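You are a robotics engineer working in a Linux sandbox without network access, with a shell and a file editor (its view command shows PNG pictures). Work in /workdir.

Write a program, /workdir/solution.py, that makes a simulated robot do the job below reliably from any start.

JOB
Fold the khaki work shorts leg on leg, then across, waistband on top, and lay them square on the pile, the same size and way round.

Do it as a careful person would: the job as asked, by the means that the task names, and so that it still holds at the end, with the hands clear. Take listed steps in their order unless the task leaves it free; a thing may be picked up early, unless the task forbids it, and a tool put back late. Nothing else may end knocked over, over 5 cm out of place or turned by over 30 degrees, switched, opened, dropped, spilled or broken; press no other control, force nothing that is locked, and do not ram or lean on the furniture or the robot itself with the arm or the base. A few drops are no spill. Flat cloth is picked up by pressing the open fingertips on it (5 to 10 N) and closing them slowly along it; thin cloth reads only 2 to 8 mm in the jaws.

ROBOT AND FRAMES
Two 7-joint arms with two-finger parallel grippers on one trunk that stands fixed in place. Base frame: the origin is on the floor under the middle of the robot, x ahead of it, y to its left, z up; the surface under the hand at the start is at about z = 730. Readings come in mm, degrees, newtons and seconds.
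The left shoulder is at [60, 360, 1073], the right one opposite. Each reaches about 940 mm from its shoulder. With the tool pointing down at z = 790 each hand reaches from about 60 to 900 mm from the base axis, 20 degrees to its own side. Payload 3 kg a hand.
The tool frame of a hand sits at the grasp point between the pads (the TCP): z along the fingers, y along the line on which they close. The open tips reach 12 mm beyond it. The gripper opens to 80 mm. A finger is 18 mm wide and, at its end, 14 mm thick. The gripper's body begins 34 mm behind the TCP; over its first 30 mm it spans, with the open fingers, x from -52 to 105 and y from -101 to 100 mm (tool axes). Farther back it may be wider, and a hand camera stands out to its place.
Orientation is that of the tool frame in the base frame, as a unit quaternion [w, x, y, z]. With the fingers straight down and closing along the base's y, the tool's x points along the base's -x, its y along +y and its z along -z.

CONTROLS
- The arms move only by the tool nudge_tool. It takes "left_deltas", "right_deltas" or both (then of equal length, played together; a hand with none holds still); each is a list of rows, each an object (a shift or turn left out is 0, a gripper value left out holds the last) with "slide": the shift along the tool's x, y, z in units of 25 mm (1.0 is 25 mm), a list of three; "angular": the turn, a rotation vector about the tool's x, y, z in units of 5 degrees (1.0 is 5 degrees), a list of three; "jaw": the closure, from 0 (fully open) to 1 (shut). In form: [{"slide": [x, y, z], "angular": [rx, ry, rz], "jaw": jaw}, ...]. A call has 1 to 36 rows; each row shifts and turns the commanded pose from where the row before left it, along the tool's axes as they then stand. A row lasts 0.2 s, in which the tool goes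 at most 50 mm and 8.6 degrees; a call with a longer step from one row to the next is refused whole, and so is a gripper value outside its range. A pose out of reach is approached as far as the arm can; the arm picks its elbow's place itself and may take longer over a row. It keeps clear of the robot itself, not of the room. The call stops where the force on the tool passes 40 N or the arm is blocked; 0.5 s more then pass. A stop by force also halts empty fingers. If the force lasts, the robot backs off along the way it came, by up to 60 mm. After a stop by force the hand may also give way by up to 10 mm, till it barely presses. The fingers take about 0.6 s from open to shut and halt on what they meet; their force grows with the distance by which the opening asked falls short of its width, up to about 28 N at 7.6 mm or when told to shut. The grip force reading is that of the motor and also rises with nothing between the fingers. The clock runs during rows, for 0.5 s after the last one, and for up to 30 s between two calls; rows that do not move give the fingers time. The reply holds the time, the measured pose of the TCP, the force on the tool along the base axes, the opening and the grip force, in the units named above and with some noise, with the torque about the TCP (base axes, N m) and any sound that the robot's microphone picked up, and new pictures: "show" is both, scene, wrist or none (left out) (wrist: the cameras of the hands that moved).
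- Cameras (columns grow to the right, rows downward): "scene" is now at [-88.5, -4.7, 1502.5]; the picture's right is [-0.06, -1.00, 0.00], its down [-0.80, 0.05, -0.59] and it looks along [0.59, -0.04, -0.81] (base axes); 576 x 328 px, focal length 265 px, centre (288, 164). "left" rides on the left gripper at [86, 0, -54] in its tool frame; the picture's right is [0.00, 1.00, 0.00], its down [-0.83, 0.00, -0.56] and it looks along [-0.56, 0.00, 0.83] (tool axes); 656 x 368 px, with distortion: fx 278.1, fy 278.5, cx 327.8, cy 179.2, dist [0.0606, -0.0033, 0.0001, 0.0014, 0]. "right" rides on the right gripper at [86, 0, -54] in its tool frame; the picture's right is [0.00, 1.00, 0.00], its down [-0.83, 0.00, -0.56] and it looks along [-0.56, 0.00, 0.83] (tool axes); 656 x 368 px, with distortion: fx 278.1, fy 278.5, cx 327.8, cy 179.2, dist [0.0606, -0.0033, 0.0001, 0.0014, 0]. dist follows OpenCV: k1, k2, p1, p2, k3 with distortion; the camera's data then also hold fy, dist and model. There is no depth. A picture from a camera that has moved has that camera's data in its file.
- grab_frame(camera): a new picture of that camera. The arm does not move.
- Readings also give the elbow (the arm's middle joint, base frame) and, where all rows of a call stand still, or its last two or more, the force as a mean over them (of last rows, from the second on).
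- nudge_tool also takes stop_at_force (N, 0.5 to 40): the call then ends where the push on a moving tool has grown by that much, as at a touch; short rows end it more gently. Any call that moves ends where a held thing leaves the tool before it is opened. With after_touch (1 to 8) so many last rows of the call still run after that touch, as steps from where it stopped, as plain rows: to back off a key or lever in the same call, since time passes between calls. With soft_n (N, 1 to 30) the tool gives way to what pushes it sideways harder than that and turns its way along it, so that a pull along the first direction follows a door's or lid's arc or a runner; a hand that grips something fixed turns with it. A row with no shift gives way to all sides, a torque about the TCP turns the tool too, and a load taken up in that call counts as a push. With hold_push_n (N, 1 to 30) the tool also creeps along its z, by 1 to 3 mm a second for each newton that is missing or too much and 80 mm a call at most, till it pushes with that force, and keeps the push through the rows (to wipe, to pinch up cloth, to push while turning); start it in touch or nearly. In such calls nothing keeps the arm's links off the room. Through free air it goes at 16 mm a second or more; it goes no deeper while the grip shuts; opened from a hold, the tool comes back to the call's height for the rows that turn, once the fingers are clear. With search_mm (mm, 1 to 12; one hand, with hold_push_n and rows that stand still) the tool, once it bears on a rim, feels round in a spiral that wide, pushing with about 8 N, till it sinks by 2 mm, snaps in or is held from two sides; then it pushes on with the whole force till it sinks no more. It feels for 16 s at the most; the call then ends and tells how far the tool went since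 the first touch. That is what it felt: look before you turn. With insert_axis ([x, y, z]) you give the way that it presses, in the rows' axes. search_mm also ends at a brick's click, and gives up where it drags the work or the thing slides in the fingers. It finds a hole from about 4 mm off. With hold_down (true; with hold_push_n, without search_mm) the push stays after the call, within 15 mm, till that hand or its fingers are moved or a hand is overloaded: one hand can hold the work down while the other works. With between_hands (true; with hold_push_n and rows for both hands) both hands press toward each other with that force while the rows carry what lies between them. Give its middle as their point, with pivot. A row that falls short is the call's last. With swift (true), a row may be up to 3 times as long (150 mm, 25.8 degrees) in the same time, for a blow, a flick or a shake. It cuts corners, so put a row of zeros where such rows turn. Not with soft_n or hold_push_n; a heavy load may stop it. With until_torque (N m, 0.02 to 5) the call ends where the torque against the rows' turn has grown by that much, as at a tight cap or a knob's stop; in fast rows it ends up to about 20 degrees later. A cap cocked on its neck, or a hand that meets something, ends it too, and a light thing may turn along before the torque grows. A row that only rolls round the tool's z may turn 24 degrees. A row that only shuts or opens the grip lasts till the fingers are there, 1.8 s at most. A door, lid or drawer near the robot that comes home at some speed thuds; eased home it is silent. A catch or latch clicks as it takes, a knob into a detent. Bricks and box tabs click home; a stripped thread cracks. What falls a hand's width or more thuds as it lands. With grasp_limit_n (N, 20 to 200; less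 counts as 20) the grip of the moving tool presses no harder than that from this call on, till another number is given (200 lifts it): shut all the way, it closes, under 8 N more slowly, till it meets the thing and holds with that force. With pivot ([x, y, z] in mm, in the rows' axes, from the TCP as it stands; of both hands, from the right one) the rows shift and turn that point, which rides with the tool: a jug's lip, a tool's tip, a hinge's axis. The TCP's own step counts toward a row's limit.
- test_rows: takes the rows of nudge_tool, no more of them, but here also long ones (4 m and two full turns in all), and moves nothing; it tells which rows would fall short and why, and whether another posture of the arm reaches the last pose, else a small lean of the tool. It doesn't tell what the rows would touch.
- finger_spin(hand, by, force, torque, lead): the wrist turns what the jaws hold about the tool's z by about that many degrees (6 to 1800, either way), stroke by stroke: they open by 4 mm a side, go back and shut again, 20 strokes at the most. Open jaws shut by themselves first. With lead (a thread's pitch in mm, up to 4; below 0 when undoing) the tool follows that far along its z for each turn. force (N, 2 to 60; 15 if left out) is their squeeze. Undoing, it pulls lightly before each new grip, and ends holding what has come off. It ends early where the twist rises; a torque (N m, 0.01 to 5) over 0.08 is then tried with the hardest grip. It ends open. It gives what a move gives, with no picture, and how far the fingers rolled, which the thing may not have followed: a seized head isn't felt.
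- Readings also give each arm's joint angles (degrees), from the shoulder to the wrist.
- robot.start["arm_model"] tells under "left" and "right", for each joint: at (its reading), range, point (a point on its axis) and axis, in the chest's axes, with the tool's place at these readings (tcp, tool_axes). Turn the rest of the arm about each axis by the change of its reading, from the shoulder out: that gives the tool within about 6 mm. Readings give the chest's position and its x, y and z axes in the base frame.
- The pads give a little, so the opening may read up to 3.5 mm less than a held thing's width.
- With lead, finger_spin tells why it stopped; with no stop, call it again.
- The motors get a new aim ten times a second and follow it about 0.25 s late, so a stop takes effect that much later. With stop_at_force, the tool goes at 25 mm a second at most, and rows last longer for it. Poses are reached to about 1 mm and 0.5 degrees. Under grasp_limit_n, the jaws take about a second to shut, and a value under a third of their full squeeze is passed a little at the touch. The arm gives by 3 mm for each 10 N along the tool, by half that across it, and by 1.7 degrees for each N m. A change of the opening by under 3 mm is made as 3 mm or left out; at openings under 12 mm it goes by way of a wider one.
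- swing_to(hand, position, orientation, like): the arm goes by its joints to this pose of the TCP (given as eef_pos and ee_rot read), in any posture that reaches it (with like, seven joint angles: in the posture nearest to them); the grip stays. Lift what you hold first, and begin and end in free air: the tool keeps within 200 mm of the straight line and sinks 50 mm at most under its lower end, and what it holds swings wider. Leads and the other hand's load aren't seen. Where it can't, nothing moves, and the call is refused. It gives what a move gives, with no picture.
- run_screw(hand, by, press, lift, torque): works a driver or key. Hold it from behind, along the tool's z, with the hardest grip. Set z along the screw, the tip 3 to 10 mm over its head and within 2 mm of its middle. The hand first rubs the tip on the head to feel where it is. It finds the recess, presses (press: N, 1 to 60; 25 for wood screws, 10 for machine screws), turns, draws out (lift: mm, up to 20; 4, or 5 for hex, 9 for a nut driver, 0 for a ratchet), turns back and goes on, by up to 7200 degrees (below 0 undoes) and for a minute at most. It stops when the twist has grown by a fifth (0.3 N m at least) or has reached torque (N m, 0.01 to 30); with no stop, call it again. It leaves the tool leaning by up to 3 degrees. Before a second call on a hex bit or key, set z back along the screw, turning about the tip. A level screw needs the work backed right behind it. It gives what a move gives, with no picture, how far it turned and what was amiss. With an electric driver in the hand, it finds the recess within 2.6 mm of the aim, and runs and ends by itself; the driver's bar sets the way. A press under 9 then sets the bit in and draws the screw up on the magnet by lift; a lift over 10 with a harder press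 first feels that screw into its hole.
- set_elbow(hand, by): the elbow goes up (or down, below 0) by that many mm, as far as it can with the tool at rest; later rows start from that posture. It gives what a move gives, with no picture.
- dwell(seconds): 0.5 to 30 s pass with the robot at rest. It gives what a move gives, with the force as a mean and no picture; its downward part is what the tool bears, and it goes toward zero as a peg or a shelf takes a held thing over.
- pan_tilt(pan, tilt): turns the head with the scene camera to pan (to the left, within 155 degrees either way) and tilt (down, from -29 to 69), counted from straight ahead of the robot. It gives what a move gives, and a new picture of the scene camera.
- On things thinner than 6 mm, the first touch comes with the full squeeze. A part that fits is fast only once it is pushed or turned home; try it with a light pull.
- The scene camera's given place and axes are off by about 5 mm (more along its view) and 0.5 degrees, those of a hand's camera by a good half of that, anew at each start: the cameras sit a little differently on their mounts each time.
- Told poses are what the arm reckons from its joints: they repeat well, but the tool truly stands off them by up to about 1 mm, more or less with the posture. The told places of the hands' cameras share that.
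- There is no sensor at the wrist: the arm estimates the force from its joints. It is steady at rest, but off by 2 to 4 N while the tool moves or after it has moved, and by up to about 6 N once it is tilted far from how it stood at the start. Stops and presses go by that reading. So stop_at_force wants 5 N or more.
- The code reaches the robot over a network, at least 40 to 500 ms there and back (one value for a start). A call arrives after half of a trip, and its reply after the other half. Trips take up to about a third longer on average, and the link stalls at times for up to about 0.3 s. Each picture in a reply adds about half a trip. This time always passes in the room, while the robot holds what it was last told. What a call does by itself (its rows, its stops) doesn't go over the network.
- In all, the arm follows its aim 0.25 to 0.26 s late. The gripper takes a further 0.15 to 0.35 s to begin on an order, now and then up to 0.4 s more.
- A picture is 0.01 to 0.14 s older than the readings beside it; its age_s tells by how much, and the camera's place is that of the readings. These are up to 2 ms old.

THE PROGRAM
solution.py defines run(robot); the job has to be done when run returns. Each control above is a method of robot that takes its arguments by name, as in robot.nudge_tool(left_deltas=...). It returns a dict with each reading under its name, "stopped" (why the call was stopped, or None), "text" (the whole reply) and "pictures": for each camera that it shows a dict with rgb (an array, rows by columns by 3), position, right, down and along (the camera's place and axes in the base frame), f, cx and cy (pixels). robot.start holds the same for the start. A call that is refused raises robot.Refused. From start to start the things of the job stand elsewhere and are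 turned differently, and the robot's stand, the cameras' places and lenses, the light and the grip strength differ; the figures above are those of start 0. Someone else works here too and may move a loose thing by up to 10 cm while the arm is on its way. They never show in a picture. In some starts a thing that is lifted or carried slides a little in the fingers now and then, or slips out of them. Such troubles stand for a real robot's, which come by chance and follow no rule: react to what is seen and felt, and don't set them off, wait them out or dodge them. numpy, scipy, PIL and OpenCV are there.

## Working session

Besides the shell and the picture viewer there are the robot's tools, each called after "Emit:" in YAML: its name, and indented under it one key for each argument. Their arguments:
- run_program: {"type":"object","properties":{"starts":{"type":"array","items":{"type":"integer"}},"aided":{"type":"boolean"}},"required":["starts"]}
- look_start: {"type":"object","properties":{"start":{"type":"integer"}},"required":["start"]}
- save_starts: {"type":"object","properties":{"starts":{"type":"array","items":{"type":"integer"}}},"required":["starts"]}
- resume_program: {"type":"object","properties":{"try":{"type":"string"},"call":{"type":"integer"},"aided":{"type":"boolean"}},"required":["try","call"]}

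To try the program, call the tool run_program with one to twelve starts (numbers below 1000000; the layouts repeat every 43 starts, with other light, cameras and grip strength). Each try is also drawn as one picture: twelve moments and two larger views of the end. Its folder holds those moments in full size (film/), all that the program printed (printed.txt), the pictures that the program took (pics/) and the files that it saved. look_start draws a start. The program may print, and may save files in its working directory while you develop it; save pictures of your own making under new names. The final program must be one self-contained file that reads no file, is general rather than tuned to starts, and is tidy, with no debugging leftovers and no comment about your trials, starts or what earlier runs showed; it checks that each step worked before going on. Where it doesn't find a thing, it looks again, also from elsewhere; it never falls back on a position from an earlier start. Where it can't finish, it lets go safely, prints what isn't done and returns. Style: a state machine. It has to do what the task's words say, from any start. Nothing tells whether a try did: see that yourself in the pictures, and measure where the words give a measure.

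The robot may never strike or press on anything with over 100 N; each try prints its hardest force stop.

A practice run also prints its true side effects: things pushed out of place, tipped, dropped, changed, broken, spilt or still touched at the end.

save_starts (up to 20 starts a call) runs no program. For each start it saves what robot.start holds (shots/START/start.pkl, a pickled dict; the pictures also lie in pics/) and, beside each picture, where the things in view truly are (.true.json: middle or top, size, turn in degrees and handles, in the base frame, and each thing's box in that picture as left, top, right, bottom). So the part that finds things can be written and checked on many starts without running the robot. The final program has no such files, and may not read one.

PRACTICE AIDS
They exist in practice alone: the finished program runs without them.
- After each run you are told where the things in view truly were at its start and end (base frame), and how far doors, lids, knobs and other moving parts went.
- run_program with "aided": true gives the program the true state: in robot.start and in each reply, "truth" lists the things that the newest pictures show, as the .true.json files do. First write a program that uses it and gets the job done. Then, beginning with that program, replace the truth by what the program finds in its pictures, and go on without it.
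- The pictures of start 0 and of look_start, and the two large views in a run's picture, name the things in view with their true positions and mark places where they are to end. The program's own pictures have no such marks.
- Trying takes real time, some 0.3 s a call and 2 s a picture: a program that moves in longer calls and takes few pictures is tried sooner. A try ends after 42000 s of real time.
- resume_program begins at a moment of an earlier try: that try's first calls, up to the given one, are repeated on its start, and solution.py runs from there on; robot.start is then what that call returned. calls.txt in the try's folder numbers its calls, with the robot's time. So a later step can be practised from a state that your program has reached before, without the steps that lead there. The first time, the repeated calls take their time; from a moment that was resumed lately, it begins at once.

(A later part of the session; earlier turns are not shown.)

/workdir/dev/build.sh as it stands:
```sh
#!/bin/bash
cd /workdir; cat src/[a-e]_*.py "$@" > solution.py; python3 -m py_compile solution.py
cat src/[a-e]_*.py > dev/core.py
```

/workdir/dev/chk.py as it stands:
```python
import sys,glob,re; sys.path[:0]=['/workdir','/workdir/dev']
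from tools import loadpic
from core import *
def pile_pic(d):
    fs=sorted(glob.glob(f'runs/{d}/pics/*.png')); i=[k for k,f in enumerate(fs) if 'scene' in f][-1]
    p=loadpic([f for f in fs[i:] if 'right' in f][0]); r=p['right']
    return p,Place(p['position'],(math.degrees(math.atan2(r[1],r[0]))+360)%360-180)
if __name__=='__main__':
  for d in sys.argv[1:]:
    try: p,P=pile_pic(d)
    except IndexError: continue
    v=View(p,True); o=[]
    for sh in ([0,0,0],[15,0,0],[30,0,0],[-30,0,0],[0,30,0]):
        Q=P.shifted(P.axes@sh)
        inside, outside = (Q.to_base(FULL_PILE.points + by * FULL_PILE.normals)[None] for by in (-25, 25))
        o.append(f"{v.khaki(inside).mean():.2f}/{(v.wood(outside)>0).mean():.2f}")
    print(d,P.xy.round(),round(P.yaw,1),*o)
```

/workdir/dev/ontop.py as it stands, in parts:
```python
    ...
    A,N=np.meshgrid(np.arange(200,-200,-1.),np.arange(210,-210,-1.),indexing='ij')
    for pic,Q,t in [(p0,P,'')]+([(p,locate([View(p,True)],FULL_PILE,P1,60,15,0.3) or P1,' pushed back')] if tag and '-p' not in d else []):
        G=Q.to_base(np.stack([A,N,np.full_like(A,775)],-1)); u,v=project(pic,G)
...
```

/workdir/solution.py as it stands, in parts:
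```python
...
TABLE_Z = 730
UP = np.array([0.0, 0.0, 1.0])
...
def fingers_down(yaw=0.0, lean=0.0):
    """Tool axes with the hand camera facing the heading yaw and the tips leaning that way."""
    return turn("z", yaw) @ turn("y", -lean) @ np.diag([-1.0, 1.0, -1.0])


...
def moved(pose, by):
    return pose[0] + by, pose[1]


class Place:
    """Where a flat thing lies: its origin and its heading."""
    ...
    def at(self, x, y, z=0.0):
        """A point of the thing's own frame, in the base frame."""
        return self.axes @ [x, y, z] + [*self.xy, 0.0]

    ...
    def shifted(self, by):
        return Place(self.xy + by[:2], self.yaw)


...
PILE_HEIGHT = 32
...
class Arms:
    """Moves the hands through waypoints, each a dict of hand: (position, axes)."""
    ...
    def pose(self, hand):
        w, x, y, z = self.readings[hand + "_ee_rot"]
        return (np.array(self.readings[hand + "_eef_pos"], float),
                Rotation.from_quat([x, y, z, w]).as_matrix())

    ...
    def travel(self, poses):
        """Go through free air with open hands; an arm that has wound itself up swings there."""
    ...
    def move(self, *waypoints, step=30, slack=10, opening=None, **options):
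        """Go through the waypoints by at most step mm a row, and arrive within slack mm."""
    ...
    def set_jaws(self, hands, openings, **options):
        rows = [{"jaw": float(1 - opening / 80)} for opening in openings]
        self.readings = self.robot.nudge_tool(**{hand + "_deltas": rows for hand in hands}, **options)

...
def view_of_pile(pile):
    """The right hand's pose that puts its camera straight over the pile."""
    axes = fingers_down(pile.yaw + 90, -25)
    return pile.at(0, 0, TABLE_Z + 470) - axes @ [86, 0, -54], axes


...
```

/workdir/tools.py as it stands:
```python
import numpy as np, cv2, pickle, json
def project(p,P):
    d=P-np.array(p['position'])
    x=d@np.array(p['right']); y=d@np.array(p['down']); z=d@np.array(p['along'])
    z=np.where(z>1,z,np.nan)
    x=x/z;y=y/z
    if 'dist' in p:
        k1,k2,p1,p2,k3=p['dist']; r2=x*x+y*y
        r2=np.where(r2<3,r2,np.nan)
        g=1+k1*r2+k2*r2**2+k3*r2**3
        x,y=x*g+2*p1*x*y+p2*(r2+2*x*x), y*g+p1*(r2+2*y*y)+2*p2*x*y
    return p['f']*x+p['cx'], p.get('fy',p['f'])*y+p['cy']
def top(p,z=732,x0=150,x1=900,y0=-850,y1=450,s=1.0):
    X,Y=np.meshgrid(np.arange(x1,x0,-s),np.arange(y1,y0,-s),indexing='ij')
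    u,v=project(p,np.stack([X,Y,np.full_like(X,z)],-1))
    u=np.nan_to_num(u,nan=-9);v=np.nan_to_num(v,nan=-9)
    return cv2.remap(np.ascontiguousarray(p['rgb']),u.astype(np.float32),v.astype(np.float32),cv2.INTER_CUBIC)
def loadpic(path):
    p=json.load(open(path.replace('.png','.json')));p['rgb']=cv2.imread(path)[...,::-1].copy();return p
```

View /workdir/m0.png

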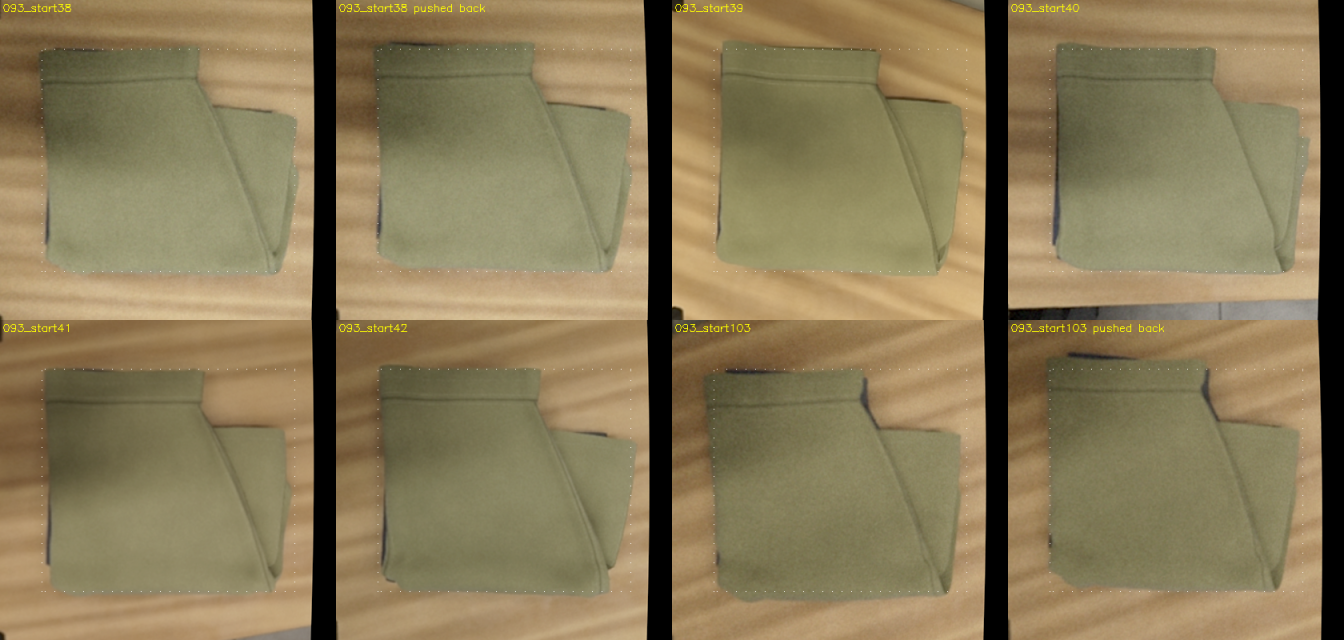

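Emit:
run_program:
  starts: [4302,4304,4305,4306,4307,4311,4312,4318,4319,4320,4325,4334]

```text
start 4302: the program ran to its end; ended at 162 s after 68 calls; force stops 0; side effects: none; picture: runs/094_start4302/film.png
truly, at the start (base frame, mm): khaki work shorts middle [533.0, 20.0, 733.0], its own corners (two of the hem, then the upper outer ends) [[279.0, 324.0, 737.0], [312.0, -309.0, 736.0], [785.0, -165.0, 737.0], [763.0, 227.0, 741.0]], the middle of its top edge [775.0, 33.0, 732.0], 100% lying open; folded grey shorts middle [580.0, -552.0, 754.0], turned -99.0 degrees; folded blue shorts middle [576.0, -544.0, 738.0], turned -102.0 degrees
truly, at the end (base frame, mm): khaki work shorts middle [578.0, -534.0, 772.0], its own corners (two of the hem, then the upper outer ends) [[600.0, -709.0, 759.0], [643.0, -707.0, 753.0], [725.0, -600.0, 766.0], [719.0, -601.0, 781.0]], the middle of its top edge [743.0, -411.0, 775.0], 32% lying open; folded grey shorts middle [588.0, -549.0, 754.0], turned -97.0 degrees; folded blue shorts middle [582.0, -542.0, 738.0], turned -99.0 degrees
Done.

start 4304: the program ran to its end; ended at 127 s after 68 calls; force stops 0; side effects: none; picture: runs/094_start4304/film.png
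truly, at the start (base frame, mm): khaki work shorts middle [533.0, -30.0, 733.0], its own corners (two of the hem, then the upper outer ends) [[279.0, 274.0, 737.0], [312.0, -359.0, 736.0], [785.0, -215.0, 737.0], [763.0, 177.0, 741.0]], the middle of its top edge [775.0, -17.0, 732.0], 100% lying open; folded grey shorts middle [560.0, -548.0, 754.0], turned -91.0 degrees; folded blue shorts middle [552.0, -548.0, 738.0], turned -93.0 degrees
truly, at the end (base frame, mm): khaki work shorts middle [551.0, -526.0, 772.0], its own corners (two of the hem, then the upper outer ends) [[573.0, -686.0, 767.0], [622.0, -702.0, 763.0], [709.0, -566.0, 765.0], [710.0, -568.0, 781.0]], the middle of its top edge [697.0, -376.0, 776.0], 32% lying open; folded grey shorts middle [568.0, -543.0, 754.0], turned -88.0 degrees; folded blue shorts middle [561.0, -545.0, 738.0], turned -91.0 degrees
Done.

start 4305: the program ran to its end; ended at 135 s after 68 calls; force stops 0; side effects: none; picture: runs/094_start4305/film.png
truly, at the start (base frame, mm): khaki work shorts middle [617.0, 83.0, 733.0], its own corners (two of the hem, then the upper outer ends) [[361.0, 385.0, 736.0], [399.0, -248.0, 736.0], [870.0, -100.0, 737.0], [846.0, 292.0, 741.0]], the middle of its top edge [859.0, 98.0, 732.0], 100% lying open; folded grey shorts middle [561.0, -528.0, 754.0], turned -96.0 degrees; folded blue shorts middle [555.0, -521.0, 738.0], turned -99.0 degrees
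truly, at the end (base frame, mm): khaki work shorts middle [553.0, -507.0, 771.0], its own corners (two of the hem, then the upper outer ends) [[590.0, -679.0, 763.0], [621.0, -684.0, 766.0], [710.0, -560.0, 765.0], [707.0, -562.0, 779.0]], the middle of its top edge [711.0, -372.0, 779.0], 32% lying open; folded grey shorts middle [570.0, -523.0, 754.0], turned -91.0 degrees; folded blue shorts middle [561.0, -523.0, 738.0], turned -94.0 degrees
Done.

start 4306: the program ran to its end; ended at 135 s after 68 calls; force stops 0; side effects: none; picture: runs/094_start4306/film.png
truly, at the start (base frame, mm): khaki work shorts middle [583.0, -30.0, 733.0], its own corners (two of the hem, then the upper outer ends) [[329.0, 274.0, 737.0], [362.0, -359.0, 736.0], [835.0, -215.0, 737.0], [813.0, 177.0, 741.0]], the middle of its top edge [825.0, -17.0, 732.0], 100% lying open; folded grey shorts middle [595.0, -625.0, 754.0], turned -84.0 degrees; folded blue shorts middle [588.0, -623.0, 738.0], turned -86.0 degrees
truly, at the end (base frame, mm): khaki work shorts middle [589.0, -610.0, 771.0], its own corners (two of the hem, then the upper outer ends) [[667.0, -756.0, 763.0], [705.0, -752.0, 753.0], [748.0, -626.0, 766.0], [743.0, -634.0, 781.0]], the middle of its top edge [709.0, -447.0, 779.0], 31% lying open; folded grey shorts middle [601.0, -623.0, 754.0], turned -78.0 degrees; folded blue shorts middle [596.0, -618.0, 738.0], turned -81.0 degrees
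Done.

start 4307: the program ran to its end; ended at 129 s after 68 calls; force stops 0; side effects: none; picture: runs/094_start4307/film.png
truly, at the start (base frame, mm): khaki work shorts middle [533.0, 20.0, 733.0], its own corners (two of the hem, then the upper outer ends) [[279.0, 324.0, 737.0], [312.0, -309.0, 736.0], [785.0, -165.0, 737.0], [763.0, 227.0, 741.0]], the middle of its top edge [775.0, 33.0, 732.0], 100% lying open
truly, at the end (base frame, mm): khaki work shorts middle [556.0, -515.0, 772.0], its own corners (two of the hem, then the upper outer ends) [[591.0, -662.0, 764.0], [633.0, -674.0, 768.0], [721.0, -548.0, 765.0], [716.0, -559.0, 776.0]], the middle of its top edge [704.0, -367.0, 781.0], 32% lying open; folded grey shorts middle [571.0, -528.0, 754.0], turned -89.0 degrees; folded blue shorts middle [563.0, -531.0, 738.0], turned -92.0 degrees
Done.

start 4311: the program ran to its end; ended at 144 s after 68 calls; force stops 0; side effects: none; picture: runs/094_start4311/film.png
truly, at the start (base frame, mm): khaki work shorts middle [583.0, 70.0, 733.0], its own corners (two of the hem, then the upper outer ends) [[329.0, 374.0, 737.0], [362.0, -259.0, 736.0], [835.0, -115.0, 737.0], [814.0, 277.0, 741.0]], the middle of its top edge [825.0, 83.0, 732.0], 100% lying open; folded grey shorts middle [647.0, -508.0, 754.0], turned -88.0 degrees; folded blue shorts middle [640.0, -510.0, 738.0], turned -90.0 degrees
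truly, at the end (base frame, mm): khaki work shorts middle [639.0, -496.0, 771.0], its own corners (two of the hem, then the upper outer ends) [[706.0, -658.0, 763.0], [729.0, -660.0, 768.0], [800.0, -522.0, 764.0], [785.0, -546.0, 774.0]], the middle of its top edge [778.0, -352.0, 783.0], 32% lying open; folded grey shorts middle [656.0, -508.0, 754.0], turned -86.0 degrees; folded blue shorts middle [649.0, -508.0, 738.0], turned -88.0 degrees
Done.

start 4312: the program ran to its end; ended at 105 s after 53 calls; force stops 0; side effects: none; picture: runs/094_start4312/film.png
truly, at the start (base frame, mm): khaki work shorts middle [533.0, 20.0, 733.0], its own corners (two of the hem, then the upper outer ends) [[279.0, 324.0, 737.0], [312.0, -309.0, 736.0], [785.0, -165.0, 737.0], [763.0, 227.0, 741.0]], the middle of its top edge [775.0, 33.0, 732.0], 100% lying open; folded grey shorts middle [480.0, -546.0, 754.0], turned -101.0 degrees; folded blue shorts middle [478.0, -537.0, 738.0], turned -104.0 degrees
truly, at the end (base frame, mm): khaki work shorts middle [468.0, -528.0, 772.0], its own corners (two of the hem, then the upper outer ends) [[472.0, -706.0, 760.0], [523.0, -704.0, 757.0], [610.0, -603.0, 765.0], [616.0, -603.0, 778.0]], the middle of its top edge [642.0, -414.0, 773.0], 33% lying open; folded grey shorts middle [480.0, -546.0, 754.0], turned -101.0 degrees; folded blue shorts middle [478.0, -537.0, 738.0], turned -104.0 degrees
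Done.

start 4318: the program ran to its end; ended at 129 s after 68 calls; force stops 0; side effects: none; picture: runs/094_start4318/film.png
truly, at the start (base frame, mm): khaki work shorts middle [533.0, 20.0, 733.0], its own corners (two of the hem, then the upper outer ends) [[279.0, 324.0, 737.0], [312.0, -309.0, 736.0], [785.0, -165.0, 737.0], [763.0, 227.0, 741.0]], the middle of its top edge [775.0, 33.0, 732.0], 100% lying open; folded grey shorts middle [541.0, -542.0, 754.0], turned -66.0 degrees; folded blue shorts middle [525.0, -530.0, 738.0], turned -68.0 degrees
truly, at the end (base frame, mm): khaki work shorts middle [521.0, -524.0, 771.0], its own corners (two of the hem, then the upper outer ends) [[639.0, -651.0, 764.0], [666.0, -649.0, 772.0], [682.0, -497.0, 766.0], [678.0, -505.0, 779.0]], the middle of its top edge [596.0, -331.0, 778.0], 32% lying open; folded grey shorts middle [542.0, -535.0, 754.0], turned -64.0 degrees; folded blue shorts middle [525.0, -523.0, 738.0], turned -67.0 degrees
Done.

start 4319: the program ran to its end; ended at 146 s after 68 calls; force stops 0; side effects: none; picture: runs/094_start4319/film.png
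truly, at the start (base frame, mm): khaki work shorts middle [533.0, 20.0, 733.0], its own corners (two of the hem, then the upper outer ends) [[279.0, 324.0, 737.0], [312.0, -309.0, 736.0], [785.0, -165.0, 737.0], [763.0, 227.0, 741.0]], the middle of its top edge [775.0, 33.0, 732.0], 100% lying open; folded grey shorts middle [556.0, -546.0, 754.0], turned -88.0 degrees; folded blue shorts middle [549.0, -548.0, 738.0], turned -91.0 degrees
truly, at the end (base frame, mm): khaki work shorts middle [542.0, -528.0, 772.0], its own corners (two of the hem, then the upper outer ends) [[585.0, -683.0, 764.0], [620.0, -678.0, 763.0], [704.0, -569.0, 769.0], [698.0, -562.0, 783.0]], the middle of its top edge [686.0, -378.0, 774.0], 31% lying open; folded grey shorts middle [561.0, -545.0, 754.0], turned -86.0 degrees; folded blue shorts middle [554.0, -545.0, 738.0], turned -89.0 degrees
Done.

start 4320: the program ran to its end; ended at 150 s after 68 calls; force stops 0; side effects: none; picture: runs/094_start4320/film.png
truly, at the start (base frame, mm): khaki work shorts middle [583.0, 20.0, 733.0], its own corners (two of the hem, then the upper outer ends) [[329.0, 324.0, 737.0], [362.0, -309.0, 736.0], [835.0, -165.0, 737.0], [814.0, 227.0, 741.0]], the middle of its top edge [825.0, 33.0, 732.0], 100% lying open; folded grey shorts middle [535.0, -528.0, 754.0], turned -99.0 degrees; folded blue shorts middle [531.0, -520.0, 738.0], turned -101.0 degrees
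truly, at the end (base frame, mm): khaki work shorts middle [531.0, -513.0, 772.0], its own corners (two of the hem, then the upper outer ends) [[559.0, -679.0, 764.0], [599.0, -675.0, 756.0], [683.0, -579.0, 767.0], [678.0, -581.0, 781.0]], the middle of its top edge [699.0, -394.0, 778.0], 32% lying open; folded grey shorts middle [542.0, -526.0, 754.0], turned -96.0 degrees; folded blue shorts middle [535.0, -521.0, 738.0], turned -98.0 degrees
Done.

start 4325: the program ran to its end; ended at 157 s after 76 calls; force stops 0; side effects: none; picture: runs/094_start4325/film.png
truly, at the start (base frame, mm): khaki work shorts middle [583.0, 120.0, 733.0], its own corners (two of the hem, then the upper outer ends) [[329.0, 424.0, 737.0], [362.0, -209.0, 736.0], [835.0, -65.0, 737.0], [814.0, 327.0, 741.0]], the middle of its top edge [825.0, 133.0, 732.0], 100% lying open
truly, at the end (base frame, mm): khaki work shorts middle [629.0, -447.0, 772.0], its own corners (two of the hem, then the upper outer ends) [[608.0, -581.0, 774.0], [630.0, -619.0, 763.0], [763.0, -541.0, 767.0], [753.0, -544.0, 780.0]], the middle of its top edge [818.0, -362.0, 777.0], 31% lying open; folded grey shorts middle [639.0, -468.0, 754.0], turned -109.0 degrees; folded blue shorts middle [643.0, -456.0, 738.0], turned -112.0 degrees
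Done.

start 4334: the program ran to its end; ended at 138 s after 68 calls; force stops 0; side effects: none; picture: runs/094_start4334/film.png
truly, at the start (base frame, mm): khaki work shorts middle [583.0, -80.0, 733.0], its own corners (two of the hem, then the upper outer ends) [[329.0, 224.0, 737.0], [362.0, -409.0, 736.0], [835.0, -265.0, 737.0], [813.0, 127.0, 741.0]], the middle of its top edge [825.0, -67.0, 732.0], 100% lying open
truly, at the end (base frame, mm): khaki work shorts middle [591.0, -655.0, 772.0], its own corners (two of the hem, then the upper outer ends) [[624.0, -821.0, 764.0], [646.0, -842.0, 766.0], [748.0, -716.0, 768.0], [742.0, -711.0, 781.0]], the middle of its top edge [757.0, -527.0, 776.0], 32% lying open; folded grey shorts middle [604.0, -667.0, 754.0], turned -92.0 degrees; folded blue shorts middle [596.0, -666.0, 738.0], turned -94.0 degrees
Done.
```

```bash
cd /workdir && sed -i "s/if tag and '-p' not in d else/if tag and not ONLY else/; s/^ims=\[\]/ims=[]; import os; ONLY=os.environ.get('ONLY')/" dev/ontop.py && ONLY=1 python3 dev/ontop.py $(ls runs | grep ^094)
```

```text
094_start4302: near -138 far 142 right -163 left 153 size 316x280
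094_start4304: near -138 far 143 right -155 left 159 size 314x281
094_start4305: near -143 far 145 right -159 left 157 size 316x288
094_start4306: near -136 far 145 right -159 left 153 size 312x281
094_start4307: near -140 far 149 right -160 left 159 size 319x289
094_start4311: near -141 far 143 right -164 left 154 size 318x284
094_start4312: near -140 far 146 right -164 left 159 size 323x286
094_start4318: near -137 far 140 right -153 left 161 size 314x277
094_start4319: near -144 far 143 right -147 left 157 size 304x287
094_start4320: near -139 far 151 right -167 left 149 size 316x290
094_start4325: near -145 far 142 right -162 left 161 size 323x287
094_start4334: near -138 far 153 right -167 left 154 size 321x291
```

View /workdir/m0.png

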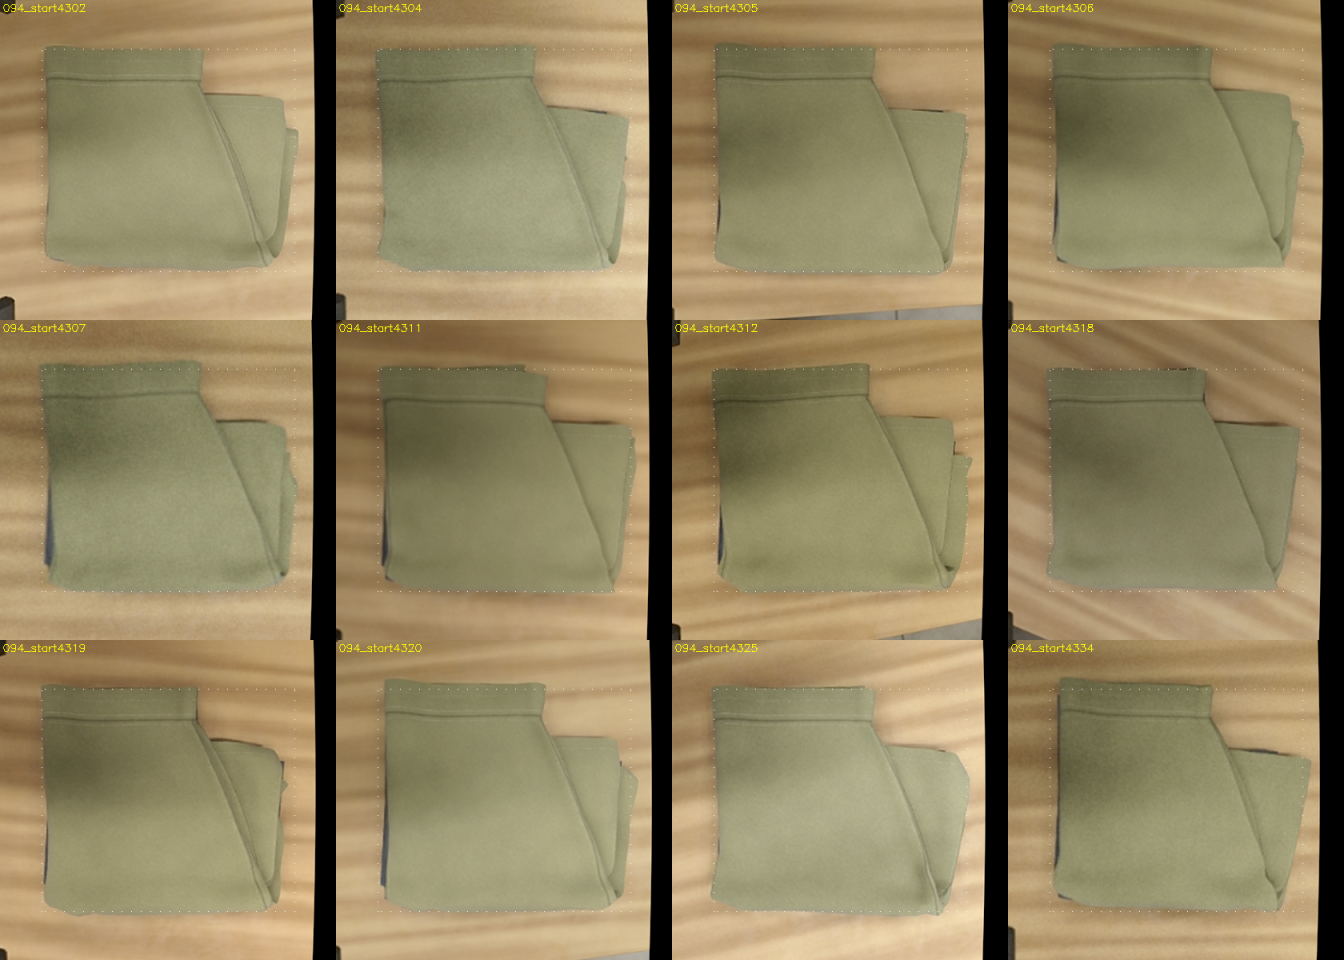

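Emit:
run_program:
  starts: [4300,4301,4308,4309,4313,4314,4321,4322,4324,4329,4331,4333]

```text
start 4300: the program ran to its end; ended at 120 s after 53 calls; force stops 0; side effects: none; picture: runs/095_start4300/film.png
truly, at the start (base frame, mm): khaki work shorts middle [533.0, -30.0, 733.0], its own corners (two of the hem, then the upper outer ends) [[279.0, 274.0, 737.0], [312.0, -359.0, 736.0], [785.0, -215.0, 737.0], [764.0, 177.0, 741.0]], the middle of its top edge [775.0, -17.0, 732.0], 100% lying open; folded grey shorts middle [455.0, -535.0, 754.0], turned -89.0 degrees; folded blue shorts middle [447.0, -537.0, 738.0], turned -92.0 degrees
truly, at the end (base frame, mm): khaki work shorts middle [435.0, -521.0, 772.0], its own corners (two of the hem, then the upper outer ends) [[465.0, -674.0, 764.0], [507.0, -701.0, 765.0], [593.0, -564.0, 766.0], [592.0, -567.0, 782.0]], the middle of its top edge [586.0, -376.0, 774.0], 32% lying open; folded grey shorts middle [455.0, -535.0, 754.0], turned -89.0 degrees; folded blue shorts middle [447.0, -537.0, 738.0], turned -92.0 degrees
Done.

start 4301: the program ran to its end; ended at 104 s after 52 calls; force stops 0; side effects: none; picture: runs/095_start4301/film.png
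truly, at the start (base frame, mm): khaki work shorts middle [537.0, 79.0, 733.0], its own corners (two of the hem, then the upper outer ends) [[258.0, 360.0, 736.0], [345.0, -268.0, 736.0], [804.0, -84.0, 737.0], [749.0, 305.0, 741.0]], the middle of its top edge [777.0, 112.0, 732.0], 100% lying open; folded grey shorts middle [472.0, -564.0, 754.0], turned -90.0 degrees
truly, at the end (base frame, mm): khaki work shorts middle [454.0, -547.0, 771.0], its own corners (two of the hem, then the upper outer ends) [[497.0, -716.0, 763.0], [527.0, -728.0, 767.0], [612.0, -593.0, 765.0], [606.0, -595.0, 780.0]], the middle of its top edge [606.0, -404.0, 777.0], 32% lying open; folded grey shorts middle [472.0, -564.0, 754.0], turned -90.0 degrees; folded blue shorts middle [464.0, -565.0, 738.0], turned -93.0 degrees
Done.

start 4308: the program ran to its end; ended at 150 s after 68 calls; force stops 0; side effects: none; picture: runs/095_start4308/film.png
truly, at the start (base frame, mm): khaki work shorts middle [533.0, 70.0, 733.0], its own corners (two of the hem, then the upper outer ends) [[279.0, 374.0, 737.0], [312.0, -259.0, 736.0], [785.0, -115.0, 737.0], [764.0, 277.0, 741.0]], the middle of its top edge [775.0, 83.0, 732.0], 100% lying open; folded grey shorts middle [591.0, -495.0, 754.0], turned -111.0 degrees; folded blue shorts middle [597.0, -481.0, 738.0], turned -114.0 degrees
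truly, at the end (base frame, mm): khaki work shorts middle [568.0, -473.0, 772.0], its own corners (two of the hem, then the upper outer ends) [[535.0, -619.0, 767.0], [570.0, -616.0, 763.0], [688.0, -583.0, 765.0], [694.0, -577.0, 782.0]], the middle of its top edge [763.0, -404.0, 772.0], 31% lying open; folded grey shorts middle [574.0, -494.0, 754.0], turned -116.0 degrees; folded blue shorts middle [583.0, -479.0, 738.0], turned -118.0 degrees
Done.

start 4309: the program ran to its end; ended at 119 s after 52 calls; force stops 0; side effects: none; picture: runs/095_start4309/film.png
truly, at the start (base frame, mm): khaki work shorts middle [523.0, 127.0, 733.0], its own corners (two of the hem, then the upper outer ends) [[282.0, 442.0, 737.0], [289.0, -192.0, 737.0], [767.0, -68.0, 737.0], [762.0, 324.0, 741.0]], the middle of its top edge [765.0, 130.0, 732.0], 100% lying open; folded grey shorts middle [563.0, -493.0, 754.0], turned -70.0 degrees; folded blue shorts middle [551.0, -483.0, 738.0], turned -73.0 degrees
truly, at the end (base frame, mm): khaki work shorts middle [545.0, -483.0, 771.0], its own corners (two of the hem, then the upper outer ends) [[650.0, -625.0, 764.0], [667.0, -602.0, 776.0], [706.0, -463.0, 763.0], [696.0, -504.0, 775.0]], the middle of its top edge [647.0, -322.0, 789.0], 32% lying open; folded grey shorts middle [563.0, -493.0, 754.0], turned -70.0 degrees; folded blue shorts middle [551.0, -483.0, 738.0], turned -73.0 degrees
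Done.

start 4313: the program ran to its end; ended at 118 s after 52 calls; force stops 0; side effects: none; picture: runs/095_start4313/film.png
truly, at the start (base frame, mm): khaki work shorts middle [528.0, 119.0, 733.0], its own corners (two of the hem, then the upper outer ends) [[265.0, 416.0, 736.0], [317.0, -216.0, 736.0], [785.0, -59.0, 737.0], [753.0, 332.0, 741.0]], the middle of its top edge [769.0, 139.0, 732.0], 100% lying open
truly, at the end (base frame, mm): khaki work shorts middle [535.0, -490.0, 772.0], its own corners (two of the hem, then the upper outer ends) [[598.0, -636.0, 763.0], [649.0, -638.0, 763.0], [701.0, -484.0, 766.0], [689.0, -500.0, 783.0]], the middle of its top edge [643.0, -316.0, 782.0], 32% lying open; folded grey shorts middle [552.0, -501.0, 754.0], turned -74.0 degrees; folded blue shorts middle [543.0, -494.0, 738.0], turned -77.0 degrees
Done.

start 4314: the program ran to its end; ended at 111 s after 53 calls; force stops 0; side effects: none; picture: runs/095_start4314/film.png
truly, at the start (base frame, mm): khaki work shorts middle [575.0, 62.0, 733.0], its own corners (two of the hem, then the upper outer ends) [[320.0, 366.0, 736.0], [355.0, -268.0, 736.0], [827.0, -122.0, 736.0], [805.0, 270.0, 741.0]], the middle of its top edge [817.0, 76.0, 732.0], 100% lying open
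truly, at the end (base frame, mm): khaki work shorts middle [467.0, -501.0, 772.0], its own corners (two of the hem, then the upper outer ends) [[477.0, -649.0, 764.0], [513.0, -671.0, 761.0], [605.0, -586.0, 765.0], [601.0, -587.0, 780.0]], the middle of its top edge [645.0, -399.0, 776.0], 31% lying open; folded grey shorts middle [481.0, -522.0, 754.0], turned -103.0 degrees; folded blue shorts middle [479.0, -511.0, 738.0], turned -105.0 degrees
Done.

start 4321: the program ran to its end; ended at 205 s after 86 calls; force stops 3, the hardest at 40 N; side effects: none; picture: runs/095_start4321/film.png
truly, at the start (base frame, mm): khaki work shorts middle [583.0, 20.0, 733.0], its own corners (two of the hem, then the upper outer ends) [[329.0, 324.0, 737.0], [362.0, -309.0, 736.0], [835.0, -165.0, 737.0], [813.0, 227.0, 741.0]], the middle of its top edge [825.0, 33.0, 732.0], 100% lying open; folded grey shorts middle [564.0, -516.0, 754.0], turned -102.0 degrees; folded blue shorts middle [561.0, -507.0, 738.0], turned -104.0 degrees
truly, at the end (base frame, mm): khaki work shorts middle [564.0, -502.0, 772.0], its own corners (two of the hem, then the upper outer ends) [[572.0, -641.0, 763.0], [611.0, -678.0, 758.0], [709.0, -574.0, 767.0], [704.0, -572.0, 782.0]], the middle of its top edge [732.0, -386.0, 776.0], 31% lying open; folded grey shorts middle [574.0, -518.0, 754.0], turned -99.0 degrees; folded blue shorts middle [569.0, -511.0, 738.0], turned -101.0 degrees
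Done.

start 4322: the program ran to its end; ended at 110 s after 53 calls; force stops 0; side effects: none; picture: runs/095_start4322/film.png
truly, at the start (base frame, mm): khaki work shorts middle [583.0, 20.0, 733.0], its own corners (two of the hem, then the upper outer ends) [[329.0, 324.0, 737.0], [362.0, -309.0, 736.0], [835.0, -165.0, 737.0], [814.0, 227.0, 741.0]], the middle of its top edge [825.0, 33.0, 732.0], 100% lying open; folded grey shorts middle [600.0, -517.0, 754.0], turned -85.0 degrees; folded blue shorts middle [594.0, -516.0, 738.0], turned -87.0 degrees
truly, at the end (base frame, mm): khaki work shorts middle [578.0, -504.0, 772.0], its own corners (two of the hem, then the upper outer ends) [[612.0, -625.0, 763.0], [651.0, -669.0, 763.0], [744.0, -536.0, 767.0], [734.0, -538.0, 782.0]], the middle of its top edge [720.0, -349.0, 779.0], 32% lying open; folded grey shorts middle [600.0, -517.0, 754.0], turned -85.0 degrees; folded blue shorts middle [594.0, -516.0, 738.0], turned -87.0 degrees
Done.

start 4324: the program ran to its end; ended at 105 s after 53 calls; force stops 0; side effects: none; picture: runs/095_start4324/film.png
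truly, at the start (base frame, mm): khaki work shorts middle [583.0, 70.0, 733.0], its own corners (two of the hem, then the upper outer ends) [[329.0, 374.0, 737.0], [362.0, -259.0, 736.0], [835.0, -115.0, 737.0], [814.0, 277.0, 741.0]], the middle of its top edge [825.0, 83.0, 732.0], 100% lying open; folded grey shorts middle [578.0, -512.0, 754.0], turned -86.0 degrees; folded blue shorts middle [571.0, -512.0, 738.0], turned -89.0 degrees
truly, at the end (base frame, mm): khaki work shorts middle [556.0, -500.0, 771.0], its own corners (two of the hem, then the upper outer ends) [[602.0, -667.0, 758.0], [642.0, -672.0, 762.0], [716.0, -532.0, 766.0], [718.0, -534.0, 781.0]], the middle of its top edge [697.0, -344.0, 778.0], 32% lying open; folded grey shorts middle [578.0, -512.0, 754.0], turned -86.0 degrees; folded blue shorts middle [571.0, -512.0, 738.0], turned -89.0 degrees
Done.

start 4329: the program ran to its end; ended at 139 s after 67 calls; force stops 0; side effects: none; picture: runs/095_start4329/film.png
truly, at the start (base frame, mm): khaki work shorts middle [543.0, 60.0, 733.0], its own corners (two of the hem, then the upper outer ends) [[292.0, 367.0, 737.0], [319.0, -267.0, 736.0], [793.0, -128.0, 737.0], [776.0, 265.0, 741.0]], the middle of its top edge [785.0, 70.0, 732.0], 100% lying open
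truly, at the end (base frame, mm): khaki work shorts middle [505.0, -558.0, 773.0], its own corners (two of the hem, then the upper outer ends) [[539.0, -708.0, 765.0], [569.0, -707.0, 763.0], [660.0, -622.0, 766.0], [650.0, -602.0, 784.0]], the middle of its top edge [657.0, -424.0, 769.0], 31% lying open; folded grey shorts middle [519.0, -569.0, 754.0], turned -89.0 degrees; folded blue shorts middle [511.0, -572.0, 738.0], turned -91.0 degrees
Done.

start 4331: the program ran to its end; ended at 134 s after 68 calls; force stops 0; side effects: none; picture: runs/095_start4331/film.png
truly, at the start (base frame, mm): khaki work shorts middle [533.0, 20.0, 733.0], its own corners (two of the hem, then the upper outer ends) [[279.0, 324.0, 737.0], [312.0, -309.0, 736.0], [785.0, -165.0, 737.0], [764.0, 227.0, 741.0]], the middle of its top edge [775.0, 33.0, 732.0], 100% lying open; folded grey shorts middle [518.0, -537.0, 754.0], turned -108.0 degrees; folded blue shorts middle [521.0, -525.0, 738.0], turned -110.0 degrees
truly, at the end (base frame, mm): khaki work shorts middle [513.0, -517.0, 773.0], its own corners (two of the hem, then the upper outer ends) [[510.0, -665.0, 765.0], [544.0, -693.0, 785.0], [658.0, -598.0, 765.0], [649.0, -605.0, 779.0]], the middle of its top edge [696.0, -418.0, 781.0], 32% lying open; folded grey shorts middle [527.0, -533.0, 754.0], turned -102.0 degrees; folded blue shorts middle [525.0, -524.0, 738.0], turned -105.0 degrees
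Done.

start 4333: the program ran to its end; ended at 134 s after 65 calls; force stops 0; side effects: none; picture: runs/095_start4333/film.png
truly, at the start (base frame, mm): khaki work shorts middle [593.0, 178.0, 733.0], its own corners (two of the hem, then the upper outer ends) [[358.0, 497.0, 736.0], [352.0, -137.0, 736.0], [833.0, -22.0, 737.0], [836.0, 370.0, 741.0]], the middle of its top edge [835.0, 176.0, 732.0], 100% lying open
truly, at the end (base frame, mm): khaki work shorts middle [585.0, -460.0, 771.0], its own corners (two of the hem, then the upper outer ends) [[676.0, -593.0, 766.0], [717.0, -588.0, 780.0], [742.0, -431.0, 764.0], [742.0, -459.0, 774.0]], the middle of its top edge [672.0, -277.0, 783.0], 32% lying open; folded grey shorts middle [605.0, -466.0, 754.0], turned -67.0 degrees; folded blue shorts middle [590.0, -455.0, 738.0], turned -70.0 degrees
Done.
```

```bash
cd /workdir && ONLY=1 python3 dev/ontop.py $(ls runs | grep ^095); sed -n 28,62p runs/095_start4321/calls.txt | tr '\n' ';'
```

```text
095_start4300: near -146 far 141 right -163 left 155 size 318x287
095_start4301: near -141 far 137 right -160 left 160 size 320x278
095_start4308: near -141 far 144 right -143 left 160 size 303x285
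095_start4309: near -140 far 142 right -160 left 152 size 312x282
095_start4313: near -142 far 148 right -160 left 158 size 318x290
095_start4314: near -141 far 137 right -146 left 157 size 303x278
095_start4321: near -141 far 143 right -157 left 154 size 311x284
095_start4322: near -142 far 137 right -156 left 152 size 308x279
095_start4324: near -144 far 142 right -164 left 159 size 323x286
095_start4329: near -142 far 142 right -153 left 151 size 304x284
095_start4331: near -144 far 143 right -159 left 152 size 311x287
095_start4333: near -138 far 137 right -165 left 156 size 321x275
28 67.7 s nudge_tool;29 68.5 s grab_frame;30 72.5 s nudge_tool;31 75.7 s nudge_tool;32 77.7 s nudge_tool;33 79.5 s nudge_tool;34 81.2 s nudge_tool;35 83.7 s nudge_tool;36 84.2 s grab_frame;37 85.7 s nudge_tool;38 86.3 s grab_frame;39 90.4 s nudge_tool;40 93.5 s nudge_tool;41 95.0 s nudge_tool;42 96.6 s nudge_tool;43 98.2 s nudge_tool;44 100.7 s nudge_tool;45 101.2 s grab_frame;46 102.7 s nudge_tool;47 103.3 s grab_frame;48 107.3 s nudge_tool;49 110.4 s nudge_tool;50 112.5 s nudge_tool;51 116.4 s nudge_tool;52 118.1 s nudge_tool;53 120.6 s nudge_tool;54 121.1 s grab_frame;55 122.7 s nudge_tool;56 123.2 s grab_frame;57 125.2 s pan_tilt;58 128.6 s swing_to;59 131.2 s swing_to;60 131.8 s grab_frame;61 132.6 s grab_frame;62 135.2 s nudge_tool;
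```

View /workdir/m0.png

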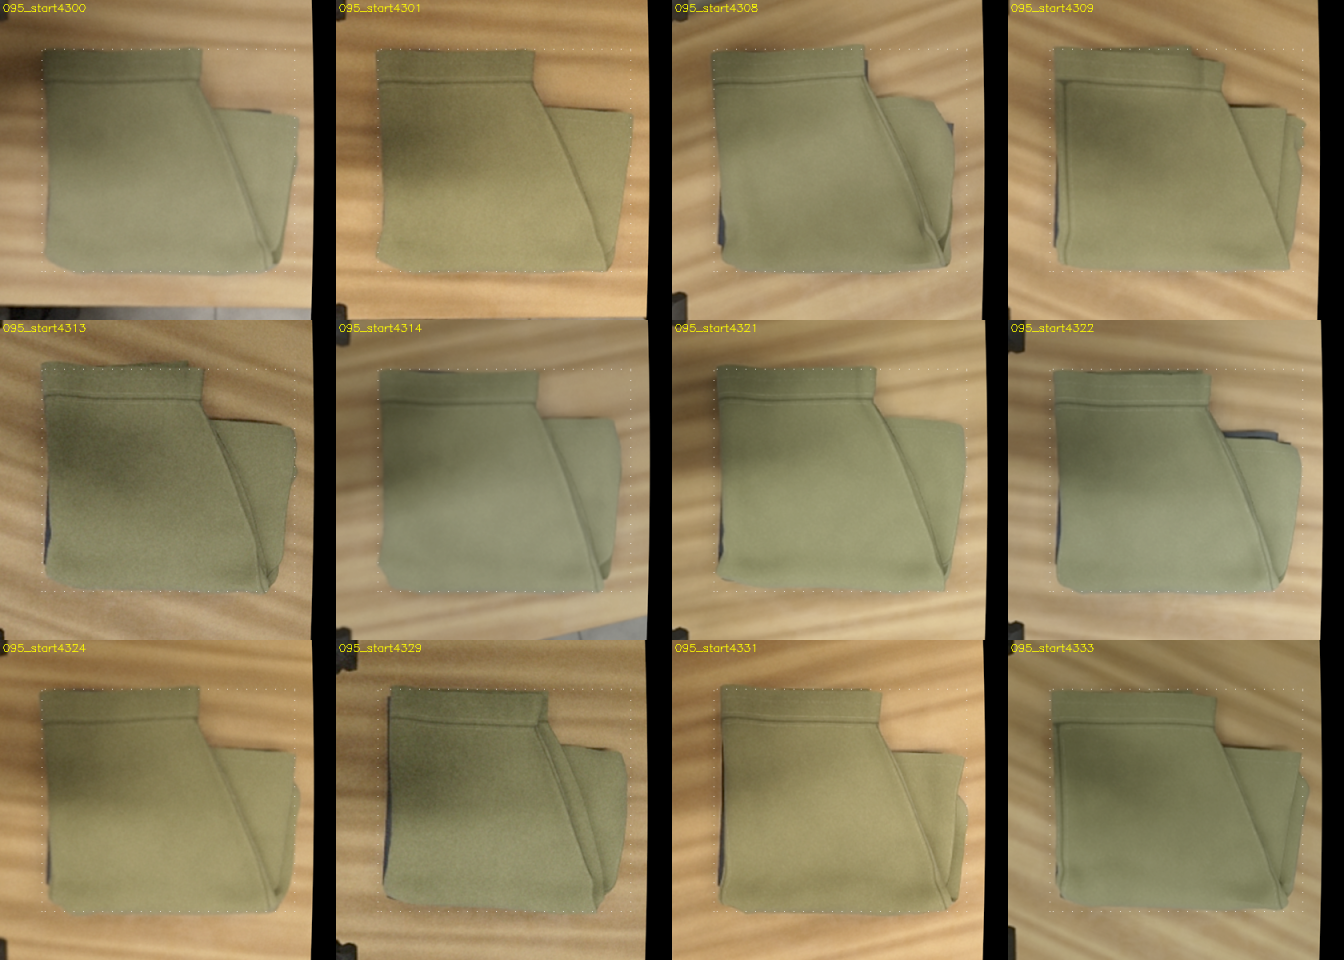

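```bash
cd /workdir && cmp solution.py dev/solution_v093.py && cat > dev/x1.py <<'E'


def run(robot):
    a=Arms(robot); a.wall=900
    def piles():
        T=robot.grab_frame(camera='right')['truth']
        return [(np.array(t['centre'][:2]),t['yaw']+90) for k in ('grey','blue') for t in T if k in t['name']]
    for i in range(24):
        P0=piles(); pile=Place(*P0[0]); mode=i//2%3; sign=1 if i%2==0 else -1
        shift=sign*np.array([-10,60,0.])
        press=pile.at(12,30,TABLE_Z+PILE_HEIGHT+19),fingers_down(pile.yaw+90)
        a.move({'right':moved(press,60*UP)},{'right':press}); log=[]
        def note(): r=a.readings; log.append((r['right_force'][2],r['right_eef_pos'][2],'STOP '+r['stopped'][:18] if r['stopped'] else ''))
        a.set_jaws(['right'],[80]*10,hold_push_n=6); note()
        push=(15,12,10)[mode]
        a.set_jaws(['right'],[80]*5,hold_push_n=push); note()
        try: a.move({'right':moved(a.pose('right'),shift)},step=6,slack=20,hold_push_n=push)
        except Trouble: pass
        note()
        a.move({'right':moved(a.pose('right'),80*UP)},slack=50); a.travel({'right':view_of_pile(pile.shifted(shift))})
        p,q=P0[0],piles()[0]; print(push,log,'got',q[0]-p[0],round(q[1]-p[1]))
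E
dev/build.sh dev/x1.py
```

```text
(no output)
```

Emit:
resume_program:
  try: "095_start4321"
  call: 29
  aided: true

```text
start 4321: the program ran to its end; ended at 494 s after 192 calls; force stops 0; side effects: none; picture: runs/096_start4321/film.png
truly, at the start (base frame, mm): khaki work shorts middle [583.0, 20.0, 733.0], its own corners (two of the hem, then the upper outer ends) [[329.0, 324.0, 737.0], [362.0, -309.0, 736.0], [835.0, -165.0, 737.0], [813.0, 227.0, 741.0]], the middle of its top edge [825.0, 33.0, 732.0], 100% lying open; folded grey shorts middle [564.0, -516.0, 754.0], turned -102.0 degrees; folded blue shorts middle [561.0, -507.0, 738.0], turned -104.0 degrees
truly, at the end (base frame, mm): khaki work shorts middle [595.0, -7.0, 736.0], its own corners (two of the hem, then the upper outer ends) [[390.0, -201.0, 746.0], [382.0, -209.0, 732.0], [837.0, -33.0, 735.0], [838.0, -24.0, 752.0]], the middle of its top edge [817.0, 156.0, 741.0], 50% lying open; folded grey shorts middle [601.0, -518.0, 754.0], turned -104.0 degrees; folded blue shorts middle [600.0, -507.0, 738.0], turned -106.0 degrees
15 [(4.7, 773.3, ''), (14.8, 772.2, ''), (14.3, 772.2, '')] got [ 2. 40.] 2
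15 [(5.6, 773.3, ''), (15.2, 772.2, ''), (14.0, 771.9, '')] got [  8. -47.] -2
12 [(5.6, 772.9, ''), (11.9, 772.2, ''), (13.1, 772.3, '')] got [-8. 55.] 0
12 [(6.7, 773.2, ''), (11.4, 772.4, ''), (13.1, 772.2, '')] got [ 10. -56.] 0
10 [(5.1, 773.4, ''), (9.1, 772.7, ''), (11.8, 772.3, '')] got [-7. 56.] 0
10 [(5.5, 772.9, ''), (9.9, 772.4, ''), (10.2, 772.5, '')] got [ 10. -55.] 0
15 [(5.5, 773.1, ''), (15.1, 772.3, ''), (14.9, 772.0, '')] got [-8. 55.] 0
15 [(5.8, 773.0, ''), (15.4, 772.2, ''), (14.0, 772.1, '')] got [ 12. -56.] 0
12 [(5.3, 773.2, ''), (11.5, 772.4, ''), (12.6, 772.2, '')] got [-8. 54.] 0
12 [(6.6, 773.0, ''), (11.7, 772.5, ''), (12.9, 772.3, '')] got [ 10. -55.] 0
10 [(6.1, 773.1, ''), (8.9, 772.7, ''), (9.9, 772.4, '')] got [-7. 54.] 0
10 [(5.9, 773.0, ''), (9.2, 772.6, ''), (10.4, 772.4, '')] got [  8. -55.] -1
15 [(5.6, 773.1, ''), (14.6, 772.3, ''), (14.7, 772.0, '')] got [-7. 57.] 0
15 [(6.1, 773.1, ''), (15.7, 772.2, ''), (16.4, 772.1, '')] got [ 10. -54.] 0
12 [(5.2, 773.3, ''), (11.7, 772.4, ''), (14.0, 772.3, '')] got [-8. 55.] 0
12 [(6.0, 772.9, ''), (13.1, 772.2, ''), (12.0, 772.5, '')] got [ 11. -54.] 0
10 [(6.4, 773.1, ''), (10.1, 772.6, ''), (11.5, 772.4, '')] got [-7. 52.] 0
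10 [(6.0, 773.0, ''), (10.6, 772.5, ''), (8.9, 772.6, '')] got [ 10. -53.] 0
15 [(6.9, 772.8, ''), (14.4, 772.0, ''), (13.4, 772.2, '')] got [-8. 57.] 0
15 [(6.7, 772.8, ''), (14.9, 772.2, ''), (15.7, 772.1, '')] got [ 10. -55.] 0
12 [(5.3, 773.1, ''), (11.5, 772.5, ''), (11.0, 772.5, '')] got [-8. 56.] 0
12 [(6.0, 772.6, ''), (11.5, 772.1, ''), (12.6, 772.3, '')] got [ 10. -54.] 0
10 [(5.5, 772.9, ''), (9.9, 772.5, ''), (8.9, 772.6, '')] got [-7. 55.] 0
10 [(5.6, 773.1, ''), (10.1, 772.6, ''), (10.6, 772.7, '')] got [  9. -54.] -1
```

```bash
cd /workdir && dev/build.sh && cmp solution.py dev/solution_v093.py && echo restored
```

```text
restored
```

```bash
cd /workdir && cat > dev/x1.py <<'E'


def run(robot):
    a=Arms(robot); a.wall=900; p0=a.pose('right'); print(p0[0],a.readings['right_force'])
    for i,push in enumerate((15,11,15,11,15,11)):
        log=[]
        def note(): r=a.readings; log.append((r['right_force'],r['right_eef_pos'][2],'STOP '+r['stopped'][:30] if r['stopped'] else ''))
        if i:
            a.move({'right':moved(p0,68*UP)},{'right':moved(p0,8*UP)},slack=50)
            a.set_jaws(['right'],[80]*10,hold_push_n=6); note()
        a.set_jaws(['right'],[80]*5,hold_push_n=push); note()
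        a.set_jaws(['right'],[80]*10,hold_push_n=push); note()
        a.move({'right':moved(a.pose('right'),60*UP)},slack=50)
        print(push,log)
E
dev/build.sh dev/x1.py
```

```text
(no output)
```

Emit:
resume_program:
  try: "095_start4321"
  call: 31

```text
start 4321: the program ran to its end; ended at 140 s after 28 calls; force stops 0; side effects: none; picture: runs/097_start4321/film.png
truly, at the start (base frame, mm): khaki work shorts middle [583.0, 20.0, 733.0], its own corners (two of the hem, then the upper outer ends) [[329.0, 324.0, 737.0], [362.0, -309.0, 736.0], [835.0, -165.0, 737.0], [813.0, 227.0, 741.0]], the middle of its top edge [825.0, 33.0, 732.0], 100% lying open; folded grey shorts middle [564.0, -516.0, 754.0], turned -102.0 degrees; folded blue shorts middle [561.0, -507.0, 738.0], turned -104.0 degrees
truly, at the end (base frame, mm): khaki work shorts middle [595.0, -7.0, 736.0], its own corners (two of the hem, then the upper outer ends) [[390.0, -201.0, 746.0], [382.0, -209.0, 732.0], [837.0, -33.0, 735.0], [838.0, -24.0, 752.0]], the middle of its top edge [817.0, 156.0, 741.0], 50% lying open; folded grey shorts middle [564.0, -516.0, 754.0], turned -102.0 degrees; folded blue shorts middle [561.0, -507.0, 738.0], turned -104.0 degrees
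[ 581.  -493.   773.2] [-1.6, -0.6, 4.9]
15 [([-5.7, 0.8, 16.3], 772.1, ''), ([-5.7, 1.0, 16.2], 772.1, '')]
11 [([-1.7, 0.0, 4.2], 773.4, ''), ([-3.9, 0.6, 10.9], 772.5, ''), ([-3.8, 0.8, 11.0], 772.5, '')]
15 [([-3.5, 0.8, 6.3], 773.0, ''), ([-6.2, 2.0, 15.8], 772.1, ''), ([-5.8, 2.0, 13.9], 772.2, '')]
11 [([-3.8, 2.6, 5.8], 772.7, ''), ([-5.1, 3.2, 10.3], 772.2, ''), ([-5.0, 3.0, 10.5], 772.2, '')]
15 [([-2.7, 0.5, 5.9], 773.1, ''), ([-3.0, 0.0, 14.8], 772.3, ''), ([-3.2, 0.0, 14.8], 772.3, '')]
11 [([-2.6, -0.9, 6.1], 772.8, ''), ([-4.0, -0.8, 10.6], 772.3, ''), ([-4.1, -0.7, 10.9], 772.3, '')]
```

```bash
cd /workdir && dev/build.sh && cmp solution.py dev/solution_v093.py && echo restored
```

```text
restored
```

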